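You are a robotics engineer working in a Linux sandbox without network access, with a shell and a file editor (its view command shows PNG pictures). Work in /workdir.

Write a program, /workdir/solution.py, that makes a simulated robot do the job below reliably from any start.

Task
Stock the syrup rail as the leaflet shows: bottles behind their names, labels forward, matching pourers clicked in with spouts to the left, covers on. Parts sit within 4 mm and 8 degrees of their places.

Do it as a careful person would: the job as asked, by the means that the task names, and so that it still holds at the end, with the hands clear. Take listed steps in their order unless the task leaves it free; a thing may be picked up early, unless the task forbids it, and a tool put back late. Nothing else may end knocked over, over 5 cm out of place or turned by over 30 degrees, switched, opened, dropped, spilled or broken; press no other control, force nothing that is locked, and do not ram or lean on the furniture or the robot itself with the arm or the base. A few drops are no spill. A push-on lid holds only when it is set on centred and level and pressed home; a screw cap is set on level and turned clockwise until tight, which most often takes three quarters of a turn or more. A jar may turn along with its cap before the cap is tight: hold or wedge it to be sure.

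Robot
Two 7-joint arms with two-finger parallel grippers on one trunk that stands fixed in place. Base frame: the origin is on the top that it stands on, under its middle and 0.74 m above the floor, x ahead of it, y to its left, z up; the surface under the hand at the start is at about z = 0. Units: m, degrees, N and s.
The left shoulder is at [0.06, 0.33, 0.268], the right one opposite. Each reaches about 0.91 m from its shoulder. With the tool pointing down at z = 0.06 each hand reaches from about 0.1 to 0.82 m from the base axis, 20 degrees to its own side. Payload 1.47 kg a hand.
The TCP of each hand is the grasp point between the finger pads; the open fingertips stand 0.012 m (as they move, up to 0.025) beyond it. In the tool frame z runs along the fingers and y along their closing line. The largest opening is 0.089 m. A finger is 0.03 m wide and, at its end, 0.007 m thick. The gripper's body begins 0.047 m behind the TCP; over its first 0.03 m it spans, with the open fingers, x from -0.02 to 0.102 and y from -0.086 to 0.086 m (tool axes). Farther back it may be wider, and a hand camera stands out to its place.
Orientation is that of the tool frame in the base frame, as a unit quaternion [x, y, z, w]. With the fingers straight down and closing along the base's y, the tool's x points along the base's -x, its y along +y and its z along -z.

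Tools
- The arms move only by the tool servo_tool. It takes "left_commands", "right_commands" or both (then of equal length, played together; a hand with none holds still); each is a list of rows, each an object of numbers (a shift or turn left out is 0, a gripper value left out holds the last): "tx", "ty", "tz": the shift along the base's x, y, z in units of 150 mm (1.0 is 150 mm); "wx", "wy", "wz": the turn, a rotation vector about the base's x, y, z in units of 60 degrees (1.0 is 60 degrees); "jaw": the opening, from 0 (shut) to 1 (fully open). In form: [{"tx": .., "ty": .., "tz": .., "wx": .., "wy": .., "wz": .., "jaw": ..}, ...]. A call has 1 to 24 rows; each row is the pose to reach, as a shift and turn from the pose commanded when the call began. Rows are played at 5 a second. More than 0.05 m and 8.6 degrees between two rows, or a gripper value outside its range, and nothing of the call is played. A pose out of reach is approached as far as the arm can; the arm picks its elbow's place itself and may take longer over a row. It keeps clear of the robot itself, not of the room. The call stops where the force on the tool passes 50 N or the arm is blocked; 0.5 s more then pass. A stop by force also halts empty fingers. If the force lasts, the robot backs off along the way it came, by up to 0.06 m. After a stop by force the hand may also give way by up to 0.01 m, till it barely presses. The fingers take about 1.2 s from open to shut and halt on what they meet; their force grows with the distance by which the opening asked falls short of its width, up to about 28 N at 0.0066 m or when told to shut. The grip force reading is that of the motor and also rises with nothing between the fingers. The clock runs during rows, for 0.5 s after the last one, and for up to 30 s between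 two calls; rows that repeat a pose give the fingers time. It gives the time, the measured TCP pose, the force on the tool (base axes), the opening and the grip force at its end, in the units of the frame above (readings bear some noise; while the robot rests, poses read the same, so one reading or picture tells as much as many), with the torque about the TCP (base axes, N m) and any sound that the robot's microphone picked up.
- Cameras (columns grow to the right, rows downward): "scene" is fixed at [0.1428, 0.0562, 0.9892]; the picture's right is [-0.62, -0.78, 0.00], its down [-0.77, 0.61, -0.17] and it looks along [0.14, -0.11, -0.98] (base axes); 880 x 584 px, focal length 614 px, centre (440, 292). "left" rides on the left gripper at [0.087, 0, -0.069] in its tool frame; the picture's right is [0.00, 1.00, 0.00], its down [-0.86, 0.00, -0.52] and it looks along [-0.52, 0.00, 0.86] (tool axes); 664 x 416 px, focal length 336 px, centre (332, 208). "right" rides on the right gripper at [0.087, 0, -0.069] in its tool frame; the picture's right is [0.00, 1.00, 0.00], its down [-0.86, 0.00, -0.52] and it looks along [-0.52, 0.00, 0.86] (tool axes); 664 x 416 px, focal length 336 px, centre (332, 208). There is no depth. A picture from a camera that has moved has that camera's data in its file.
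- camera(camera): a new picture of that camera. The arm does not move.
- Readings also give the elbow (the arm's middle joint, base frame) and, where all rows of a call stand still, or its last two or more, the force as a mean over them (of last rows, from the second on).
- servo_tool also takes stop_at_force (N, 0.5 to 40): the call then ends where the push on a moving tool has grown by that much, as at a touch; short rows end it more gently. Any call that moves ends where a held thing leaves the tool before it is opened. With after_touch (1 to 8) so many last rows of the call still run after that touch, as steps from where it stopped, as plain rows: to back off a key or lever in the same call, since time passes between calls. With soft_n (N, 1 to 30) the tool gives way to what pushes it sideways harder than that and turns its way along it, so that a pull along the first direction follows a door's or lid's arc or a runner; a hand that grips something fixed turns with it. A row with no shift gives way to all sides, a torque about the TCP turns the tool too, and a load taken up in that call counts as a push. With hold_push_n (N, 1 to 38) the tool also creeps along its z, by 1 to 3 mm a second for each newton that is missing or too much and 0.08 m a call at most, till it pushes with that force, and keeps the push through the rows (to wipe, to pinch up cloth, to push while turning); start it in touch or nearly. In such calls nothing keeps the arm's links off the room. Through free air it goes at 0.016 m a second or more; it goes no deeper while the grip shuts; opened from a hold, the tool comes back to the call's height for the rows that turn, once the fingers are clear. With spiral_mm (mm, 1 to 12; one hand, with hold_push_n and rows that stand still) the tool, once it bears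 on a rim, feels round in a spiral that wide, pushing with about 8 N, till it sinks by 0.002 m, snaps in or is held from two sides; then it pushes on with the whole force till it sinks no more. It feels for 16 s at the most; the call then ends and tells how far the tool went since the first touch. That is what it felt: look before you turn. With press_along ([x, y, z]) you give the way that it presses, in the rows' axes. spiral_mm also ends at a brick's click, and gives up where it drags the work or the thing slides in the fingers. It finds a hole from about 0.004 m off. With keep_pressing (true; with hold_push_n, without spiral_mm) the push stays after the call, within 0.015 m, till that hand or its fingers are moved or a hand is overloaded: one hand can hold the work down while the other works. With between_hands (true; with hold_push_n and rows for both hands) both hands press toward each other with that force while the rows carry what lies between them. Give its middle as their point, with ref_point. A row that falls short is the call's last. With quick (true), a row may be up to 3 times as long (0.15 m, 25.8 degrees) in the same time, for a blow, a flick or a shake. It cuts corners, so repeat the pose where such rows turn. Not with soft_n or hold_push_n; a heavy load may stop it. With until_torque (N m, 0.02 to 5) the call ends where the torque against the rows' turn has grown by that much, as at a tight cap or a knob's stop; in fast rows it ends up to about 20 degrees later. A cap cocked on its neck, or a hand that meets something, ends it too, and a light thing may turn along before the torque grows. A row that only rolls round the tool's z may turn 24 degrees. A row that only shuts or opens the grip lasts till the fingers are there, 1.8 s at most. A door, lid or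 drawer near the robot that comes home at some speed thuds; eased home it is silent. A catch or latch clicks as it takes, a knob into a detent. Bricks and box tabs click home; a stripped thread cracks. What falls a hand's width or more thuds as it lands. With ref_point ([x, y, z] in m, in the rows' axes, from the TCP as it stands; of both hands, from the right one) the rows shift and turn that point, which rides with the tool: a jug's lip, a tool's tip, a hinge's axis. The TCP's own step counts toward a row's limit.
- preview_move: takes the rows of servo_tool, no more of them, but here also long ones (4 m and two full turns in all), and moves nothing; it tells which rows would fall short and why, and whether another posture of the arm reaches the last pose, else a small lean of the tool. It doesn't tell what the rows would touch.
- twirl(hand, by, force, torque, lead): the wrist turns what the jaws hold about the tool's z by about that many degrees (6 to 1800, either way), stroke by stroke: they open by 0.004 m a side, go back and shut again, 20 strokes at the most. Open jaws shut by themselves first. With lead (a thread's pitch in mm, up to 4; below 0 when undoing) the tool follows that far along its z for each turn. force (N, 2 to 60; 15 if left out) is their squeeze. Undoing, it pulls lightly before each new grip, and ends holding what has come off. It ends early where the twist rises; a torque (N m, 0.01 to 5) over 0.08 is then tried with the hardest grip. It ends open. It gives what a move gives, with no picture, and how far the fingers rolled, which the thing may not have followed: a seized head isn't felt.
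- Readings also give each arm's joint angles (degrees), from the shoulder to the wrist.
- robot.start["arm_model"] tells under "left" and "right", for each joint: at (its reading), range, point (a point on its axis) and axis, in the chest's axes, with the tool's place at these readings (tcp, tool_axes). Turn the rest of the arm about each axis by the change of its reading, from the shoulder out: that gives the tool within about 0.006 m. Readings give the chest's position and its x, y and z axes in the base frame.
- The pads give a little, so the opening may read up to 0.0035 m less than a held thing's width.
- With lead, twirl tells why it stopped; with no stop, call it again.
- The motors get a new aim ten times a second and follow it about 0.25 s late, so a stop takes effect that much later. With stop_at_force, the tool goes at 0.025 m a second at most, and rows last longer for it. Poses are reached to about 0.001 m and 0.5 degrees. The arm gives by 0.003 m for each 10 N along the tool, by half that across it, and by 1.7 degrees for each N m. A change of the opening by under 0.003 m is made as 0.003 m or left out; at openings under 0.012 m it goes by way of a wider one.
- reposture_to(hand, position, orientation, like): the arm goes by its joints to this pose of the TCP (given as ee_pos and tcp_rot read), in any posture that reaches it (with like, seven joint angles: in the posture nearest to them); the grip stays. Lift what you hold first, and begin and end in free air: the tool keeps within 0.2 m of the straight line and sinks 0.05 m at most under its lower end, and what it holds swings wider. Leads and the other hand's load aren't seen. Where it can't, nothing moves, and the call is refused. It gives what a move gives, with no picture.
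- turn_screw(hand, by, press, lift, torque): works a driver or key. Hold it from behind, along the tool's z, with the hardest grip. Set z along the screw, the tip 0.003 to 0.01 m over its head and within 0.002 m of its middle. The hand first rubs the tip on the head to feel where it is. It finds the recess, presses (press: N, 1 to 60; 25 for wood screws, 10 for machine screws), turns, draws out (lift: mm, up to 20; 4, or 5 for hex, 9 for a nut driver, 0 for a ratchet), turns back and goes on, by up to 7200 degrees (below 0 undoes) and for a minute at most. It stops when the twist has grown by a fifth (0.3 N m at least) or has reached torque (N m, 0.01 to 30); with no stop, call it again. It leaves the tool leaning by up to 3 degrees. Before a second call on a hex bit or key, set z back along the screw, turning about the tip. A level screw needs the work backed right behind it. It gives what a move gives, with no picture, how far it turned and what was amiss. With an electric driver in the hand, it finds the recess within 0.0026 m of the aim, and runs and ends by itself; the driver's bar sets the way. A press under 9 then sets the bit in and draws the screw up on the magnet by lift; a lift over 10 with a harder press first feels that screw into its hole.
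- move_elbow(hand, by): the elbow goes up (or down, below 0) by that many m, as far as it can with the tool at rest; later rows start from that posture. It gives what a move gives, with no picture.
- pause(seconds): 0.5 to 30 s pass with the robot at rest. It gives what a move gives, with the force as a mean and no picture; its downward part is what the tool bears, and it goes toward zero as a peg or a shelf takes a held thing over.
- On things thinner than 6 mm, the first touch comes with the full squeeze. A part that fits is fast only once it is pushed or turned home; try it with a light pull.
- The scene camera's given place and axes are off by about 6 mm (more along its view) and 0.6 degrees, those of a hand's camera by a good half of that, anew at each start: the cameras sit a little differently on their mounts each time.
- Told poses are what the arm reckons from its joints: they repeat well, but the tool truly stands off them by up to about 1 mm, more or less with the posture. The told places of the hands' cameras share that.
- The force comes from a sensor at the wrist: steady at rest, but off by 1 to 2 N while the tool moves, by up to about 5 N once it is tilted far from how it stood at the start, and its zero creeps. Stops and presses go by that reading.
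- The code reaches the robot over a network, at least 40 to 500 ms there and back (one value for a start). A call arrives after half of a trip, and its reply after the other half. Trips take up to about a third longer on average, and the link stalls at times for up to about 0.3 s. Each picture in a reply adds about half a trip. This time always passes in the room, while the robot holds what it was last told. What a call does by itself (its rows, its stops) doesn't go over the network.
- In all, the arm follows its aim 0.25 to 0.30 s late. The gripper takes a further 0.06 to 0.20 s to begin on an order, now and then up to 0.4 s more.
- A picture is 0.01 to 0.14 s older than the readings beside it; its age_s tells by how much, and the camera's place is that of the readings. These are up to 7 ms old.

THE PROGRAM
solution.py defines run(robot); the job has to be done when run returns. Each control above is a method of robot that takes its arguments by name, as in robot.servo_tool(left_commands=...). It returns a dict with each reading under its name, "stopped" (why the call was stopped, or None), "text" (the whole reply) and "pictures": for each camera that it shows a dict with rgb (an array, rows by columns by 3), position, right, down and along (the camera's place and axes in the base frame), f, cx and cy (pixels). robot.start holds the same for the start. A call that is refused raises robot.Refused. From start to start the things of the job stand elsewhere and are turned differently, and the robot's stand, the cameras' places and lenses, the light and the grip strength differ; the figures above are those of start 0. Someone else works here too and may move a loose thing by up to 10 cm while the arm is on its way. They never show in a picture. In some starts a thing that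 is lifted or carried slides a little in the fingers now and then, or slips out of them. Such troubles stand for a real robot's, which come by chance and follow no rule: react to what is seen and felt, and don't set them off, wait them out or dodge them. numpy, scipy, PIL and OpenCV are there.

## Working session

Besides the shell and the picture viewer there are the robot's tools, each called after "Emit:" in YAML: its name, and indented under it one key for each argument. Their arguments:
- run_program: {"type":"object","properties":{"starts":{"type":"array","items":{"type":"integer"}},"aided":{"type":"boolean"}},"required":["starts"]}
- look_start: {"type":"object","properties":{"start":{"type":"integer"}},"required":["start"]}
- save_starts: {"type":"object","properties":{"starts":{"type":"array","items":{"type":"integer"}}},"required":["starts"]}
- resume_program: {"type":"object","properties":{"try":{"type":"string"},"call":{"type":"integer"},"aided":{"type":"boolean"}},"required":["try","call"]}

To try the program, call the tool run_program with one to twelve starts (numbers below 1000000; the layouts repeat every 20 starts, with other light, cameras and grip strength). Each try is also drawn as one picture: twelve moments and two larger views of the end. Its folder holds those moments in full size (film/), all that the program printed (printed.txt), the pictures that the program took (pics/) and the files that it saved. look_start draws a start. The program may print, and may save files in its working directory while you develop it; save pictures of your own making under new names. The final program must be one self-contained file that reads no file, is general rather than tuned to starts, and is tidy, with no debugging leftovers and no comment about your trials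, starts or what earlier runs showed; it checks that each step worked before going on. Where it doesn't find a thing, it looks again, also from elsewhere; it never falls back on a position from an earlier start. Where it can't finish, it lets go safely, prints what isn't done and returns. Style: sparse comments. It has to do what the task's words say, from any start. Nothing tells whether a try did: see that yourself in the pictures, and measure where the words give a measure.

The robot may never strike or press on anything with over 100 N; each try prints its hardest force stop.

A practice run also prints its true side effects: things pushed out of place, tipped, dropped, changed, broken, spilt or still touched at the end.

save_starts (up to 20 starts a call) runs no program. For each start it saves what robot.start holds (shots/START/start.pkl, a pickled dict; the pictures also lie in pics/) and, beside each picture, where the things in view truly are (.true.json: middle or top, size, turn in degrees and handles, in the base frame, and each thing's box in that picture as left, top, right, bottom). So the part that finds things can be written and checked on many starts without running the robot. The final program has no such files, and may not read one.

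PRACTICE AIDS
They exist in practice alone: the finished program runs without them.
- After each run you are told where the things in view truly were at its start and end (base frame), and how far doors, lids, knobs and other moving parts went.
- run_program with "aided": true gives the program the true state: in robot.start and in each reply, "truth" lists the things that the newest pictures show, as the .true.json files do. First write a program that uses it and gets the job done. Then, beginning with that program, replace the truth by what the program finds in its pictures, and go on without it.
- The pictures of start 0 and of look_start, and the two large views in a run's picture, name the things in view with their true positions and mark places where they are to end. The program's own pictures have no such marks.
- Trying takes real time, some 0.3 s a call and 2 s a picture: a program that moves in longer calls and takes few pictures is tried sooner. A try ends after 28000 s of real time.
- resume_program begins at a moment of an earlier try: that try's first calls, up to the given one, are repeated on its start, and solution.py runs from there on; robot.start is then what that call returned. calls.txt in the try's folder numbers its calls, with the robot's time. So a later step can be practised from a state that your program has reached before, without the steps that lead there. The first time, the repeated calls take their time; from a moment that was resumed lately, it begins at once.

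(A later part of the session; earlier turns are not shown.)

Emit:
run_program:
  starts: [4000,4001,4002,4003,4004,4005,4006,4007,4008,4009,4010,4011]

```text
start 4000: the program ran to its end; ended at 859 s after 599 calls; force stops 0; side effects: none; picture: runs/063_start4000/film.png
truly, at the start (base frame, m): small honey bottle middle [0.253, -0.097, 0.08], turned -50.0 degrees; dust cover middle [0.31, -0.315, 0.039], turned -90.0 degrees; small grenadine bottle middle [0.261, -0.18, 0.08], turned -115.0 degrees; dust cover middle [0.322, -0.251, 0.039], turned -90.0 degrees; small mint bottle middle [0.261, 0.07, 0.08], turned -75.0 degrees; dust cover middle [0.369, -0.332, 0.039], turned -142.0 degrees; small violet bottle middle [0.251, -0.013, 0.08], turned -140.0 degrees; dust cover middle [0.392, -0.251, 0.039], turned -90.0 degrees; yellow pourer middle [0.374, 0.18, 0.051], turned -20.0 degrees; red pourer middle [0.316, 0.18, 0.051], turned 110.0 degrees; green pourer middle [0.432, 0.18, 0.051], turned -150.0 degrees; purple pourer middle [0.258, 0.18, 0.051], turned 40.0 degrees; pourer block middle [0.345, 0.18, 0.023], turned -90.0 degrees; syrup rail middle [0.4, -0.055, 0.037], turned -90.0 degrees; syrup leaflet middle [0.625, -0.055, 0.133], turned -90.0 degrees; black prep board middle [0.355, -0.055, 0.006], turned -90.0 degrees
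truly, at the end (base frame, m): small honey bottle middle [0.4, 0.049, 0.088], turned -90.0 degrees; dust cover middle [0.401, -0.091, 0.186], turned -73.0 degrees; small grenadine bottle middle [0.401, -0.021, 0.088], turned -91.0 degrees; dust cover middle [0.401, -0.021, 0.186], turned -70.0 degrees; small mint bottle middle [0.401, -0.091, 0.088], turned -89.0 degrees; dust cover middle [0.4, -0.16, 0.186], turned -132.0 degrees; small violet bottle middle [0.4, -0.161, 0.088], turned -90.0 degrees; dust cover middle [0.4, 0.049, 0.186], turned -69.0 degrees; yellow pourer middle [0.4, 0.049, 0.173], turned -89.0 degrees; red pourer middle [0.401, -0.021, 0.173], turned -90.0 degrees; green pourer middle [0.401, -0.091, 0.173], turned -90.0 degrees; purple pourer middle [0.4, -0.161, 0.173], turned -90.0 degrees; pourer block middle [0.345, 0.18, 0.023], turned -90.0 degrees

start 4001: the program ran to its end; ended at 783 s after 574 calls; force stops 0; side effects: none; picture: runs/063_start4001/film.png
truly, at the start (base frame, m): small honey bottle middle [0.253, -0.097, 0.08], turned -50.0 degrees; dust cover middle [0.303, -0.321, 0.039], turned -123.0 degrees; small grenadine bottle middle [0.261, -0.18, 0.08], turned -115.0 degrees; dust cover middle [0.322, -0.251, 0.039], turned -90.0 degrees; small mint bottle middle [0.261, 0.07, 0.08], turned -75.0 degrees; dust cover middle [0.38, -0.315, 0.039], turned -90.0 degrees; small violet bottle middle [0.251, -0.013, 0.08], turned -140.0 degrees; dust cover middle [0.392, -0.251, 0.039], turned -90.0 degrees; yellow pourer middle [0.374, 0.18, 0.051], turned -20.0 degrees; red pourer middle [0.316, 0.18, 0.051], turned 110.0 degrees; green pourer middle [0.432, 0.18, 0.051], turned -150.0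 degrees; purple pourer middle [0.258, 0.18, 0.051], turned 40.0 degrees; syrup rail middle [0.4, -0.055, 0.037], turned -90.0 degrees; pourer block middle [0.345, 0.18, 0.023], turned -90.0 degrees; black prep board middle [0.355, -0.055, 0.006], turned -90.0 degrees; syrup leaflet middle [0.625, -0.055, 0.133], turned -90.0 degrees
truly, at the end (base frame, m): small honey bottle middle [0.399, 0.049, 0.088], turned -91.0 degrees; dust cover middle [0.4, -0.161, 0.186], turned -109.0 degrees; small grenadine bottle middle [0.401, -0.02, 0.088], turned -91.0 degrees; dust cover middle [0.4, -0.02, 0.186], turned -70.0 degrees; small mint bottle middle [0.401, -0.091, 0.088], turned -90.0 degrees; dust cover middle [0.401, -0.091, 0.186], turned -77.0 degrees; small violet bottle middle [0.399, -0.161, 0.088], turned -89.0 degrees; dust cover middle [0.399, 0.049, 0.186], turned -70.0 degrees; yellow pourer middle [0.399, 0.049, 0.173], turned -91.0 degrees; red pourer middle [0.401, -0.02, 0.173], turned -91.0 degrees; green pourer middle [0.401, -0.091, 0.173], turned -91.0 degrees; purple pourer middle [0.399, -0.161, 0.173], turned -88.0 degrees; pourer block middle [0.345, 0.18, 0.023], turned -90.0 degrees

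start 4002: the program ran to its end; ended at 893 s after 570 calls; force stops 0; side effects: none; picture: runs/063_start4002/film.png
truly, at the start (base frame, m): small honey bottle middle [0.217, -0.158, 0.08], turned -123.0 degrees; dust cover middle [0.259, -0.381, 0.039], turned -52.0 degrees; small grenadine bottle middle [0.224, -0.234, 0.08], turned -99.0 degrees; dust cover middle [0.272, -0.301, 0.039], turned -90.0 degrees; small mint bottle middle [0.231, 0.023, 0.08], turned 43.0 degrees; dust cover middle [0.322, -0.382, 0.039], turned -57.0 degrees; small violet bottle middle [0.201, -0.063, 0.08], turned -140.0 degrees; dust cover middle [0.342, -0.301, 0.039], turned -90.0 degrees; yellow pourer middle [0.324, 0.13, 0.051], turned -20.0 degrees; red pourer middle [0.266, 0.13, 0.051], turned 110.0 degrees; green pourer middle [0.382, 0.13, 0.051], turned -150.0 degrees; purple pourer middle [0.208, 0.13, 0.051], turned 40.0 degrees; syrup leaflet middle [0.575, -0.105, 0.133], turned -90.0 degrees; syrup rail middle [0.35, -0.105, 0.037], turned -90.0 degrees; pourer block middle [0.295, 0.13, 0.023], turned -90.0 degrees; black prep board middle [0.305, -0.105, 0.006], turned -90.0 degrees
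truly, at the end (base frame, m): small honey bottle middle [0.351, -0.001, 0.088], turned -90.0 degrees; dust cover middle [0.349, -0.211, 0.186], turned -40.0 degrees; small grenadine bottle middle [0.349, -0.069, 0.088], turned -92.0 degrees; dust cover middle [0.349, -0.069, 0.186], turned -72.0 degrees; small mint bottle middle [0.351, -0.141, 0.088], turned -89.0 degrees; dust cover middle [0.35, -0.141, 0.186], turned -65.0 degrees; small violet bottle middle [0.349, -0.211, 0.088], turned -89.0 degrees; dust cover middle [0.351, -0.001, 0.186], turned -73.0 degrees; yellow pourer middle [0.351, -0.001, 0.173], turned -92.0 degrees; red pourer middle [0.349, -0.069, 0.173], turned -90.0 degrees; green pourer middle [0.351, -0.141, 0.173], turned -88.0 degrees; purple pourer middle [0.349, -0.211, 0.173], turned -89.0 degrees; pourer block middle [0.295, 0.13, 0.023], turned -90.0 degrees

start 4003: the program ran to its end; ended at 866 s after 627 calls; force stops 0; side effects: none; picture: runs/063_start4003/film.png
truly, at the start (base frame, m): small honey bottle middle [0.203, -0.147, 0.08], turned -50.0 degrees; dust cover middle [0.26, -0.365, 0.039], turned -90.0 degrees; small grenadine bottle middle [0.194, -0.232, 0.08], turned -139.0 degrees; dust cover middle [0.272, -0.301, 0.039], turned -90.0 degrees; small mint bottle middle [0.2, 0.04, 0.08], turned 14.0 degrees; dust cover middle [0.33, -0.365, 0.039], turned -90.0 degrees; small violet bottle middle [0.201, -0.063, 0.08], turned -140.0 degrees; dust cover middle [0.327, -0.293, 0.039], turned 36.0 degrees; yellow pourer middle [0.324, 0.13, 0.051], turned -20.0 degrees; red pourer middle [0.266, 0.13, 0.051], turned 110.0 degrees; green pourer middle [0.382, 0.13, 0.051], turned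 -150.0 degrees; purple pourer middle [0.208, 0.13, 0.051], turned 40.0 degrees; syrup leaflet middle [0.575, -0.105, 0.133], turned -90.0 degrees; syrup rail middle [0.35, -0.105, 0.037], turned -90.0 degrees; pourer block middle [0.295, 0.13, 0.023], turned -90.0 degrees; black prep board middle [0.305, -0.105, 0.006], turned -90.0 degrees
truly, at the end (base frame, m): small honey bottle middle [0.351, -0.001, 0.088], turned -90.0 degrees; dust cover middle [0.35, -0.141, 0.186], turned -74.0 degrees; small grenadine bottle middle [0.351, -0.071, 0.088], turned -90.0 degrees; dust cover middle [0.351, -0.071, 0.186], turned -72.0 degrees; small mint bottle middle [0.35, -0.141, 0.088], turned -90.0 degrees; dust cover middle [0.349, -0.211, 0.186], turned -87.0 degrees; small violet bottle middle [0.349, -0.211, 0.088], turned -91.0 degrees; dust cover middle [0.35, -0.001, 0.186], turned 54.0 degrees; yellow pourer middle [0.351, -0.001, 0.173], turned -89.0 degrees; red pourer middle [0.351, -0.071, 0.173], turned -89.0 degrees; green pourer middle [0.35, -0.141, 0.173], turned -91.0 degrees; purple pourer middle [0.349, -0.211, 0.173], turned -89.0 degrees; pourer block middle [0.295, 0.13, 0.023], turned -90.0 degrees

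start 4004: the program ran to its end; ended at 882 s after 613 calls; force stops 0; side effects: none; picture: runs/063_start4004/film.png
truly, at the start (base frame, m): small honey bottle middle [0.253, -0.147, 0.08], turned -50.0 degrees; dust cover middle [0.31, -0.365, 0.039], turned -90.0 degrees; small grenadine bottle middle [0.261, -0.23, 0.08], turned -115.0 degrees; dust cover middle [0.322, -0.301, 0.039], turned -90.0 degrees; small mint bottle middle [0.261, 0.02, 0.08], turned -75.0 degrees; dust cover middle [0.38, -0.365, 0.039], turned -90.0 degrees; small violet bottle middle [0.251, -0.063, 0.08], turned -140.0 degrees; dust cover middle [0.392, -0.301, 0.039], turned -90.0 degrees; yellow pourer middle [0.374, 0.13, 0.051], turned -20.0 degrees; red pourer middle [0.316, 0.13, 0.051], turned 110.0 degrees; green pourer middle [0.432, 0.13, 0.051], turned -150.0 degrees; purple pourer middle [0.258, 0.13, 0.051], turned 40.0 degrees; syrup leaflet middle [0.625, -0.105, 0.133], turned -90.0 degrees; syrup rail middle [0.4, -0.105, 0.037], turned -90.0 degrees; pourer block middle [0.345, 0.13, 0.023], turned -90.0 degrees; black prep board middle [0.355, -0.105, 0.006], turned -90.0 degrees
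truly, at the end (base frame, m): small honey bottle middle [0.399, -0.001, 0.088], turned -91.0 degrees; dust cover middle [0.4, -0.211, 0.186], turned -77.0 degrees; small grenadine bottle middle [0.399, -0.069, 0.088], turned -90.0 degrees; dust cover middle [0.399, -0.069, 0.186], turned -74.0 degrees; small mint bottle middle [0.399, -0.14, 0.088], turned -89.0 degrees; dust cover middle [0.399, -0.139, 0.186], turned -84.0 degrees; small violet bottle middle [0.4, -0.211, 0.088], turned -91.0 degrees; dust cover middle [0.4, -0.001, 0.186], turned -73.0 degrees; yellow pourer middle [0.399, -0.001, 0.173], turned -93.0 degrees; red pourer middle [0.399, -0.069, 0.173], turned -91.0 degrees; green pourer middle [0.399, -0.14, 0.173], turned -93.0 degrees; purple pourer middle [0.4, -0.211, 0.173], turned -89.0 degrees; pourer block middle [0.345, 0.13, 0.023], turned -90.0 degrees

start 4005: the program ran to its end; ended at 754 s after 563 calls; force stops 0; side effects: none; picture: runs/063_start4005/film.png
truly, at the start (base frame, m): small honey bottle middle [0.203, -0.147, 0.08], turned -50.0 degrees; dust cover middle [0.26, -0.365, 0.039], turned -90.0 degrees; small grenadine bottle middle [0.211, -0.23, 0.08], turned -115.0 degrees; dust cover middle [0.285, -0.304, 0.039], turned 164.0 degrees; small mint bottle middle [0.211, 0.02, 0.08], turned -75.0 degrees; dust cover middle [0.33, -0.365, 0.039], turned -90.0 degrees; small violet bottle middle [0.201, -0.063, 0.08], turned -140.0 degrees; dust cover middle [0.356, -0.305, 0.039], turned 120.0 degrees; yellow pourer middle [0.324, 0.13, 0.051], turned -20.0 degrees; red pourer middle [0.266, 0.13, 0.051], turned 110.0 degrees; green pourer middle [0.382, 0.13, 0.051], turned -150.0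 degrees; purple pourer middle [0.208, 0.13, 0.051], turned 40.0 degrees; syrup leaflet middle [0.575, -0.105, 0.133], turned -90.0 degrees; syrup rail middle [0.35, -0.105, 0.037], turned -90.0 degrees; black prep board middle [0.305, -0.105, 0.006], turned -90.0 degrees; pourer block middle [0.295, 0.13, 0.023], turned -90.0 degrees
truly, at the end (base frame, m): small honey bottle middle [0.35, 0.0, 0.088], turned -89.0 degrees; dust cover middle [0.35, -0.211, 0.186], turned -78.0 degrees; small grenadine bottle middle [0.35, -0.071, 0.088], turned -91.0 degrees; dust cover middle [0.351, -0.141, 0.186], turned 176.0 degrees; small mint bottle middle [0.351, -0.141, 0.088], turned -90.0 degrees; dust cover middle [0.35, -0.071, 0.186], turned -75.0 degrees; small violet bottle middle [0.35, -0.211, 0.088], turned -91.0 degrees; dust cover middle [0.35, 0.0, 0.186], turned 136.0 degrees; yellow pourer middle [0.35, 0.0, 0.173], turned -90.0 degrees; red pourer middle [0.35, -0.071, 0.173], turned -89.0 degrees; green pourer middle [0.351, -0.141, 0.173], turned -89.0 degrees; purple pourer middle [0.35, -0.211, 0.173], turned -89.0 degrees; pourer block middle [0.295, 0.13, 0.023], turned -90.0 degrees

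start 4006: the program ran to its end; ended at 697 s after 567 calls; force stops 0; side effects: none; picture: runs/063_start4006/film.png
truly, at the start (base frame, m): small honey bottle middle [0.203, -0.147, 0.08], turned -50.0 degrees; dust cover middle [0.26, -0.365, 0.039], turned -90.0 degrees; small grenadine bottle middle [0.194, -0.232, 0.08], turned -124.0 degrees; dust cover middle [0.272, -0.301, 0.039], turned -90.0 degrees; small mint bottle middle [0.211, 0.02, 0.08], turned -75.0 degrees; dust cover middle [0.33, -0.365, 0.039], turned -90.0 degrees; small violet bottle middle [0.201, -0.063, 0.08], turned -140.0 degrees; dust cover middle [0.342, -0.301, 0.039], turned -90.0 degrees; yellow pourer middle [0.324, 0.13, 0.051], turned -20.0 degrees; red pourer middle [0.266, 0.13, 0.051], turned 110.0 degrees; green pourer middle [0.382, 0.13, 0.051], turned -150.0 degrees; purple pourer middle [0.208, 0.13, 0.051], turned 40.0 degrees; syrup leaflet middle [0.575, -0.105, 0.133], turned -90.0 degrees; syrup rail middle [0.35, -0.105, 0.037], turned -90.0 degrees; pourer block middle [0.295, 0.13, 0.023], turned -90.0 degrees; black prep board middle [0.305, -0.105, 0.006], turned -90.0 degrees
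truly, at the end (base frame, m): small honey bottle middle [0.35, -0.001, 0.088], turned -91.0 degrees; dust cover middle [0.349, -0.21, 0.186], turned -78.0 degrees; small grenadine bottle middle [0.351, -0.071, 0.088], turned -89.0 degrees; dust cover middle [0.349, -0.14, 0.186], turned -77.0 degrees; small mint bottle middle [0.349, -0.141, 0.088], turned -91.0 degrees; dust cover middle [0.351, -0.071, 0.186], turned -75.0 degrees; small violet bottle middle [0.349, -0.21, 0.088], turned -88.0 degrees; dust cover middle [0.35, -0.001, 0.186], turned -73.0 degrees; yellow pourer middle [0.35, -0.001, 0.173], turned -89.0 degrees; red pourer middle [0.351, -0.071, 0.173], turned -88.0 degrees; green pourer middle [0.349, -0.141, 0.173], turned -92.0 degrees; purple pourer middle [0.349, -0.21, 0.173], turned -89.0 degrees; pourer block middle [0.295, 0.13, 0.023], turned -90.0 degrees

start 4007: the program ran to its end; ended at 745 s after 583 calls; force stops 0; side effects: none; picture: runs/063_start4007/film.png
truly, at the start (base frame, m): small honey bottle middle [0.203, -0.147, 0.08], turned -50.0 degrees; dust cover middle [0.269, -0.376, 0.039], turned -31.0 degrees; small grenadine bottle middle [0.211, -0.23, 0.08], turned -115.0 degrees; dust cover middle [0.272, -0.301, 0.039], turned -90.0 degrees; small mint bottle middle [0.211, 0.02, 0.08], turned -75.0 degrees; dust cover middle [0.33, -0.365, 0.039], turned -90.0 degrees; small violet bottle middle [0.201, -0.063, 0.08], turned -140.0 degrees; dust cover middle [0.342, -0.301, 0.039], turned -90.0 degrees; yellow pourer middle [0.324, 0.13, 0.051], turned -20.0 degrees; red pourer middle [0.266, 0.13, 0.051], turned 110.0 degrees; green pourer middle [0.382, 0.13, 0.051], turned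 -150.0 degrees; purple pourer middle [0.208, 0.13, 0.051], turned 40.0 degrees; syrup leaflet middle [0.575, -0.105, 0.133], turned -90.0 degrees; syrup rail middle [0.35, -0.105, 0.037], turned -90.0 degrees; pourer block middle [0.295, 0.13, 0.023], turned -90.0 degrees; black prep board middle [0.305, -0.105, 0.006], turned -90.0 degrees
truly, at the end (base frame, m): small honey bottle middle [0.35, -0.001, 0.088], turned -92.0 degrees; dust cover middle [0.349, -0.21, 0.186], turned -19.0 degrees; small grenadine bottle middle [0.351, -0.071, 0.088], turned -90.0 degrees; dust cover middle [0.35, -0.14, 0.186], turned -77.0 degrees; small mint bottle middle [0.35, -0.14, 0.088], turned -90.0 degrees; dust cover middle [0.35, -0.002, 0.186], turned -70.0 degrees; small violet bottle middle [0.35, -0.21, 0.088], turned -90.0 degrees; dust cover middle [0.35, -0.071, 0.186], turned -79.0 degrees; yellow pourer middle [0.35, -0.001, 0.173], turned -89.0 degrees; red pourer middle [0.351, -0.071, 0.173], turned -89.0 degrees; green pourer middle [0.35, -0.14, 0.173], turned -89.0 degrees; purple pourer middle [0.35, -0.21, 0.173], turned -86.0 degrees; pourer block middle [0.295, 0.13, 0.023], turned -90.0 degrees

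start 4008: the program ran to its end; ended at 900 s after 542 calls; force stops 0; side effects: none; picture: runs/063_start4008/film.png
truly, at the start (base frame, m): small honey bottle middle [0.203, -0.147, 0.08], turned -50.0 degrees; dust cover middle [0.26, -0.365, 0.039], turned -90.0 degrees; small grenadine bottle middle [0.192, -0.235, 0.08], turned 142.0 degrees; dust cover middle [0.272, -0.301, 0.039], turned -90.0 degrees; small mint bottle middle [0.211, 0.02, 0.08], turned -75.0 degrees; dust cover middle [0.33, -0.365, 0.039], turned -90.0 degrees; small violet bottle middle [0.201, -0.063, 0.08], turned -140.0 degrees; dust cover middle [0.356, -0.305, 0.039], turned 163.0 degrees; yellow pourer middle [0.324, 0.13, 0.051], turned -20.0 degrees; red pourer middle [0.266, 0.13, 0.051], turned 110.0 degrees; green pourer middle [0.382, 0.13, 0.051], turned -150.0 degrees; purple pourer middle [0.208, 0.13, 0.051], turned 40.0 degrees; syrup leaflet middle [0.575, -0.105, 0.133], turned -90.0 degrees; syrup rail middle [0.35, -0.105, 0.037], turned -90.0 degrees; black prep board middle [0.305, -0.105, 0.006], turned -90.0 degrees; pourer block middle [0.295, 0.13, 0.023], turned -90.0 degrees
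truly, at the end (base frame, m): small honey bottle middle [0.351, 0.001, 0.088], turned -91.0 degrees; dust cover middle [0.351, -0.212, 0.186], turned -78.0 degrees; small grenadine bottle middle [0.351, -0.07, 0.088], turned -90.0 degrees; dust cover middle [0.351, -0.07, 0.186], turned -72.0 degrees; small mint bottle middle [0.35, -0.141, 0.088], turned -90.0 degrees; dust cover middle [0.349, -0.14, 0.186], turned -80.0 degrees; small violet bottle middle [0.351, -0.211, 0.088], turned -91.0 degrees; dust cover middle [0.35, 0.001, 0.186], turned -180.0 degrees; yellow pourer middle [0.351, 0.001, 0.173], turned -88.0 degrees; red pourer middle [0.351, -0.07, 0.173], turned -90.0 degrees; green pourer middle [0.35, -0.141, 0.173], turned -89.0 degrees; purple pourer middle [0.351, -0.211, 0.173], turned -88.0 degrees; pourer block middle [0.295, 0.13, 0.023], turned -90.0 degrees

start 4009: the program ran to its end; ended at 775 s after 611 calls; force stops 0; side effects: none; picture: runs/063_start4009/film.png
truly, at the start (base frame, m): small honey bottle middle [0.203, -0.147, 0.08], turned -50.0 degrees; dust cover middle [0.26, -0.365, 0.039], turned -90.0 degrees; small grenadine bottle middle [0.222, -0.233, 0.08], turned -177.0 degrees; dust cover middle [0.272, -0.301, 0.039], turned -90.0 degrees; small mint bottle middle [0.211, 0.02, 0.08], turned -75.0 degrees; dust cover middle [0.33, -0.365, 0.039], turned -90.0 degrees; small violet bottle middle [0.201, -0.063, 0.08], turned -140.0 degrees; dust cover middle [0.342, -0.301, 0.039], turned -90.0 degrees; yellow pourer middle [0.324, 0.13, 0.051], turned -20.0 degrees; red pourer middle [0.266, 0.13, 0.051], turned 110.0 degrees; green pourer middle [0.382, 0.13, 0.051], turned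 -150.0 degrees; purple pourer middle [0.208, 0.13, 0.051], turned 40.0 degrees; pourer block middle [0.295, 0.13, 0.023], turned -90.0 degrees; syrup rail middle [0.35, -0.105, 0.037], turned -90.0 degrees; syrup leaflet middle [0.575, -0.105, 0.133], turned -90.0 degrees; black prep board middle [0.305, -0.105, 0.006], turned -90.0 degrees
truly, at the end (base frame, m): small honey bottle middle [0.35, 0.0, 0.088], turned -90.0 degrees; dust cover middle [0.351, -0.209, 0.186], turned -77.0 degrees; small grenadine bottle middle [0.351, -0.071, 0.088], turned -90.0 degrees; dust cover middle [0.351, -0.141, 0.186], turned -76.0 degrees; small mint bottle middle [0.351, -0.141, 0.088], turned -91.0 degrees; dust cover middle [0.35, -0.071, 0.186], turned -76.0 degrees; small violet bottle middle [0.351, -0.21, 0.088], turned -90.0 degrees; dust cover middle [0.349, 0.0, 0.186], turned -78.0 degrees; yellow pourer middle [0.35, 0.0, 0.173], turned -91.0 degrees; red pourer middle [0.351, -0.071, 0.173], turned -91.0 degrees; green pourer middle [0.351, -0.141, 0.173], turned -87.0 degrees; purple pourer middle [0.351, -0.21, 0.173], turned -90.0 degrees; pourer block middle [0.295, 0.13, 0.023], turned -90.0 degrees

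start 4010: the program ran to its end; ended at 744 s after 602 calls; force stops 0; side effects: none; picture: runs/063_start4010/film.png
truly, at the start (base frame, m): small honey bottle middle [0.203, -0.147, 0.08], turned -50.0 degrees; dust cover middle [0.274, -0.373, 0.039], turned 139.0 degrees; small grenadine bottle middle [0.211, -0.23, 0.08], turned -115.0 degrees; dust cover middle [0.289, -0.301, 0.039], turned 165.0 degrees; small mint bottle middle [0.211, 0.02, 0.08], turned -75.0 degrees; dust cover middle [0.33, -0.365, 0.039], turned -90.0 degrees; small violet bottle middle [0.201, -0.063, 0.08], turned -140.0 degrees; dust cover middle [0.342, -0.301, 0.039], turned -90.0 degrees; yellow pourer middle [0.324, 0.13, 0.051], turned -20.0 degrees; red pourer middle [0.266, 0.13, 0.051], turned 110.0 degrees; green pourer middle [0.382, 0.13, 0.051], turned -150.0 degrees; purple pourer middle [0.208, 0.13, 0.051], turned 40.0 degrees; syrup rail middle [0.35, -0.105, 0.037], turned -90.0 degrees; pourer block middle [0.295, 0.13, 0.023], turned -90.0 degrees; syrup leaflet middle [0.575, -0.105, 0.133], turned -90.0 degrees; black prep board middle [0.305, -0.105, 0.006], turned -90.0 degrees
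truly, at the end (base frame, m): small honey bottle middle [0.35, 0.0, 0.088], turned -91.0 degrees; dust cover middle [0.35, -0.211, 0.186], turned 151.0 degrees; small grenadine bottle middle [0.349, -0.071, 0.088], turned -90.0 degrees; dust cover middle [0.349, -0.071, 0.186], turned -180.0 degrees; small mint bottle middle [0.349, -0.141, 0.088], turned -89.0 degrees; dust cover middle [0.349, -0.141, 0.186], turned -61.0 degrees; small violet bottle middle [0.35, -0.211, 0.088], turned -91.0 degrees; dust cover middle [0.35, 0.0, 0.186], turned -73.0 degrees; yellow pourer middle [0.35, 0.0, 0.173], turned -88.0 degrees; red pourer middle [0.349, -0.071, 0.173], turned -90.0 degrees; green pourer middle [0.349, -0.141, 0.173], turned -88.0 degrees; purple pourer middle [0.35, -0.211, 0.173], turned -91.0 degrees; pourer block middle [0.295, 0.13, 0.023], turned -90.0 degrees

start 4011: the program ran to its end; ended at 755 s after 605 calls; force stops 0; side effects: none; picture: runs/063_start4011/film.png
truly, at the start (base frame, m): small honey bottle middle [0.203, -0.147, 0.08], turned -50.0 degrees; dust cover middle [0.271, -0.375, 0.039], turned -179.0 degrees; small grenadine bottle middle [0.211, -0.23, 0.08], turned -115.0 degrees; dust cover middle [0.255, -0.315, 0.039], turned -25.0 degrees; small mint bottle middle [0.211, 0.02, 0.08], turned -75.0 degrees; dust cover middle [0.33, -0.365, 0.039], turned -90.0 degrees; small violet bottle middle [0.201, -0.063, 0.08], turned -140.0 degrees; dust cover middle [0.342, -0.301, 0.039], turned -90.0 degrees; yellow pourer middle [0.324, 0.13, 0.051], turned -20.0 degrees; red pourer middle [0.266, 0.13, 0.051], turned 110.0 degrees; green pourer middle [0.382, 0.13, 0.051], turned -150.0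 degrees; purple pourer middle [0.208, 0.13, 0.051], turned 40.0 degrees; syrup leaflet middle [0.575, -0.105, 0.133], turned -90.0 degrees; syrup rail middle [0.35, -0.105, 0.037], turned -90.0 degrees; black prep board middle [0.305, -0.105, 0.006], turned -90.0 degrees; pourer block middle [0.295, 0.13, 0.023], turned -90.0 degrees
truly, at the end (base frame, m): small honey bottle middle [0.35, -0.001, 0.088], turned -90.0 degrees; dust cover middle [0.351, -0.21, 0.186], turned -167.0 degrees; small grenadine bottle middle [0.351, -0.07, 0.088], turned -89.0 degrees; dust cover middle [0.35, -0.001, 0.186], turned -1.0 degrees; small mint bottle middle [0.351, -0.141, 0.088], turned -91.0 degrees; dust cover middle [0.351, -0.141, 0.186], turned -60.0 degrees; small violet bottle middle [0.351, -0.21, 0.088], turned -89.0 degrees; dust cover middle [0.351, -0.07, 0.186], turned -79.0 degrees; yellow pourer middle [0.35, -0.001, 0.173], turned -88.0 degrees; red pourer middle [0.351, -0.07, 0.173], turned -91.0 degrees; green pourer middle [0.351, -0.141, 0.173], turned -90.0 degrees; purple pourer middle [0.351, -0.21, 0.173], turned -92.0 degrees; pourer block middle [0.295, 0.13, 0.023], turned -90.0 degrees
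```

```bash
cd /workdir && cp solution.py final_v3.py && for d in runs/063_*; do n=$(grep -c reposture_to $d/calls.txt); echo "$d retreats $((n-1)) $(cat $d/printed.txt | head -c 200)"; done
```

```text
runs/063_start4000 retreats 0 
runs/063_start4001 retreats 0 
runs/063_start4002 retreats 0 
runs/063_start4003 retreats 2 
runs/063_start4004 retreats 1 
runs/063_start4005 retreats 0 
runs/063_start4006 retreats 0 
runs/063_start4007 retreats 0 
runs/063_start4008 retreats 0 
runs/063_start4009 retreats 1 
runs/063_start4010 retreats 0 
runs/063_start4011 retreats 0 
```

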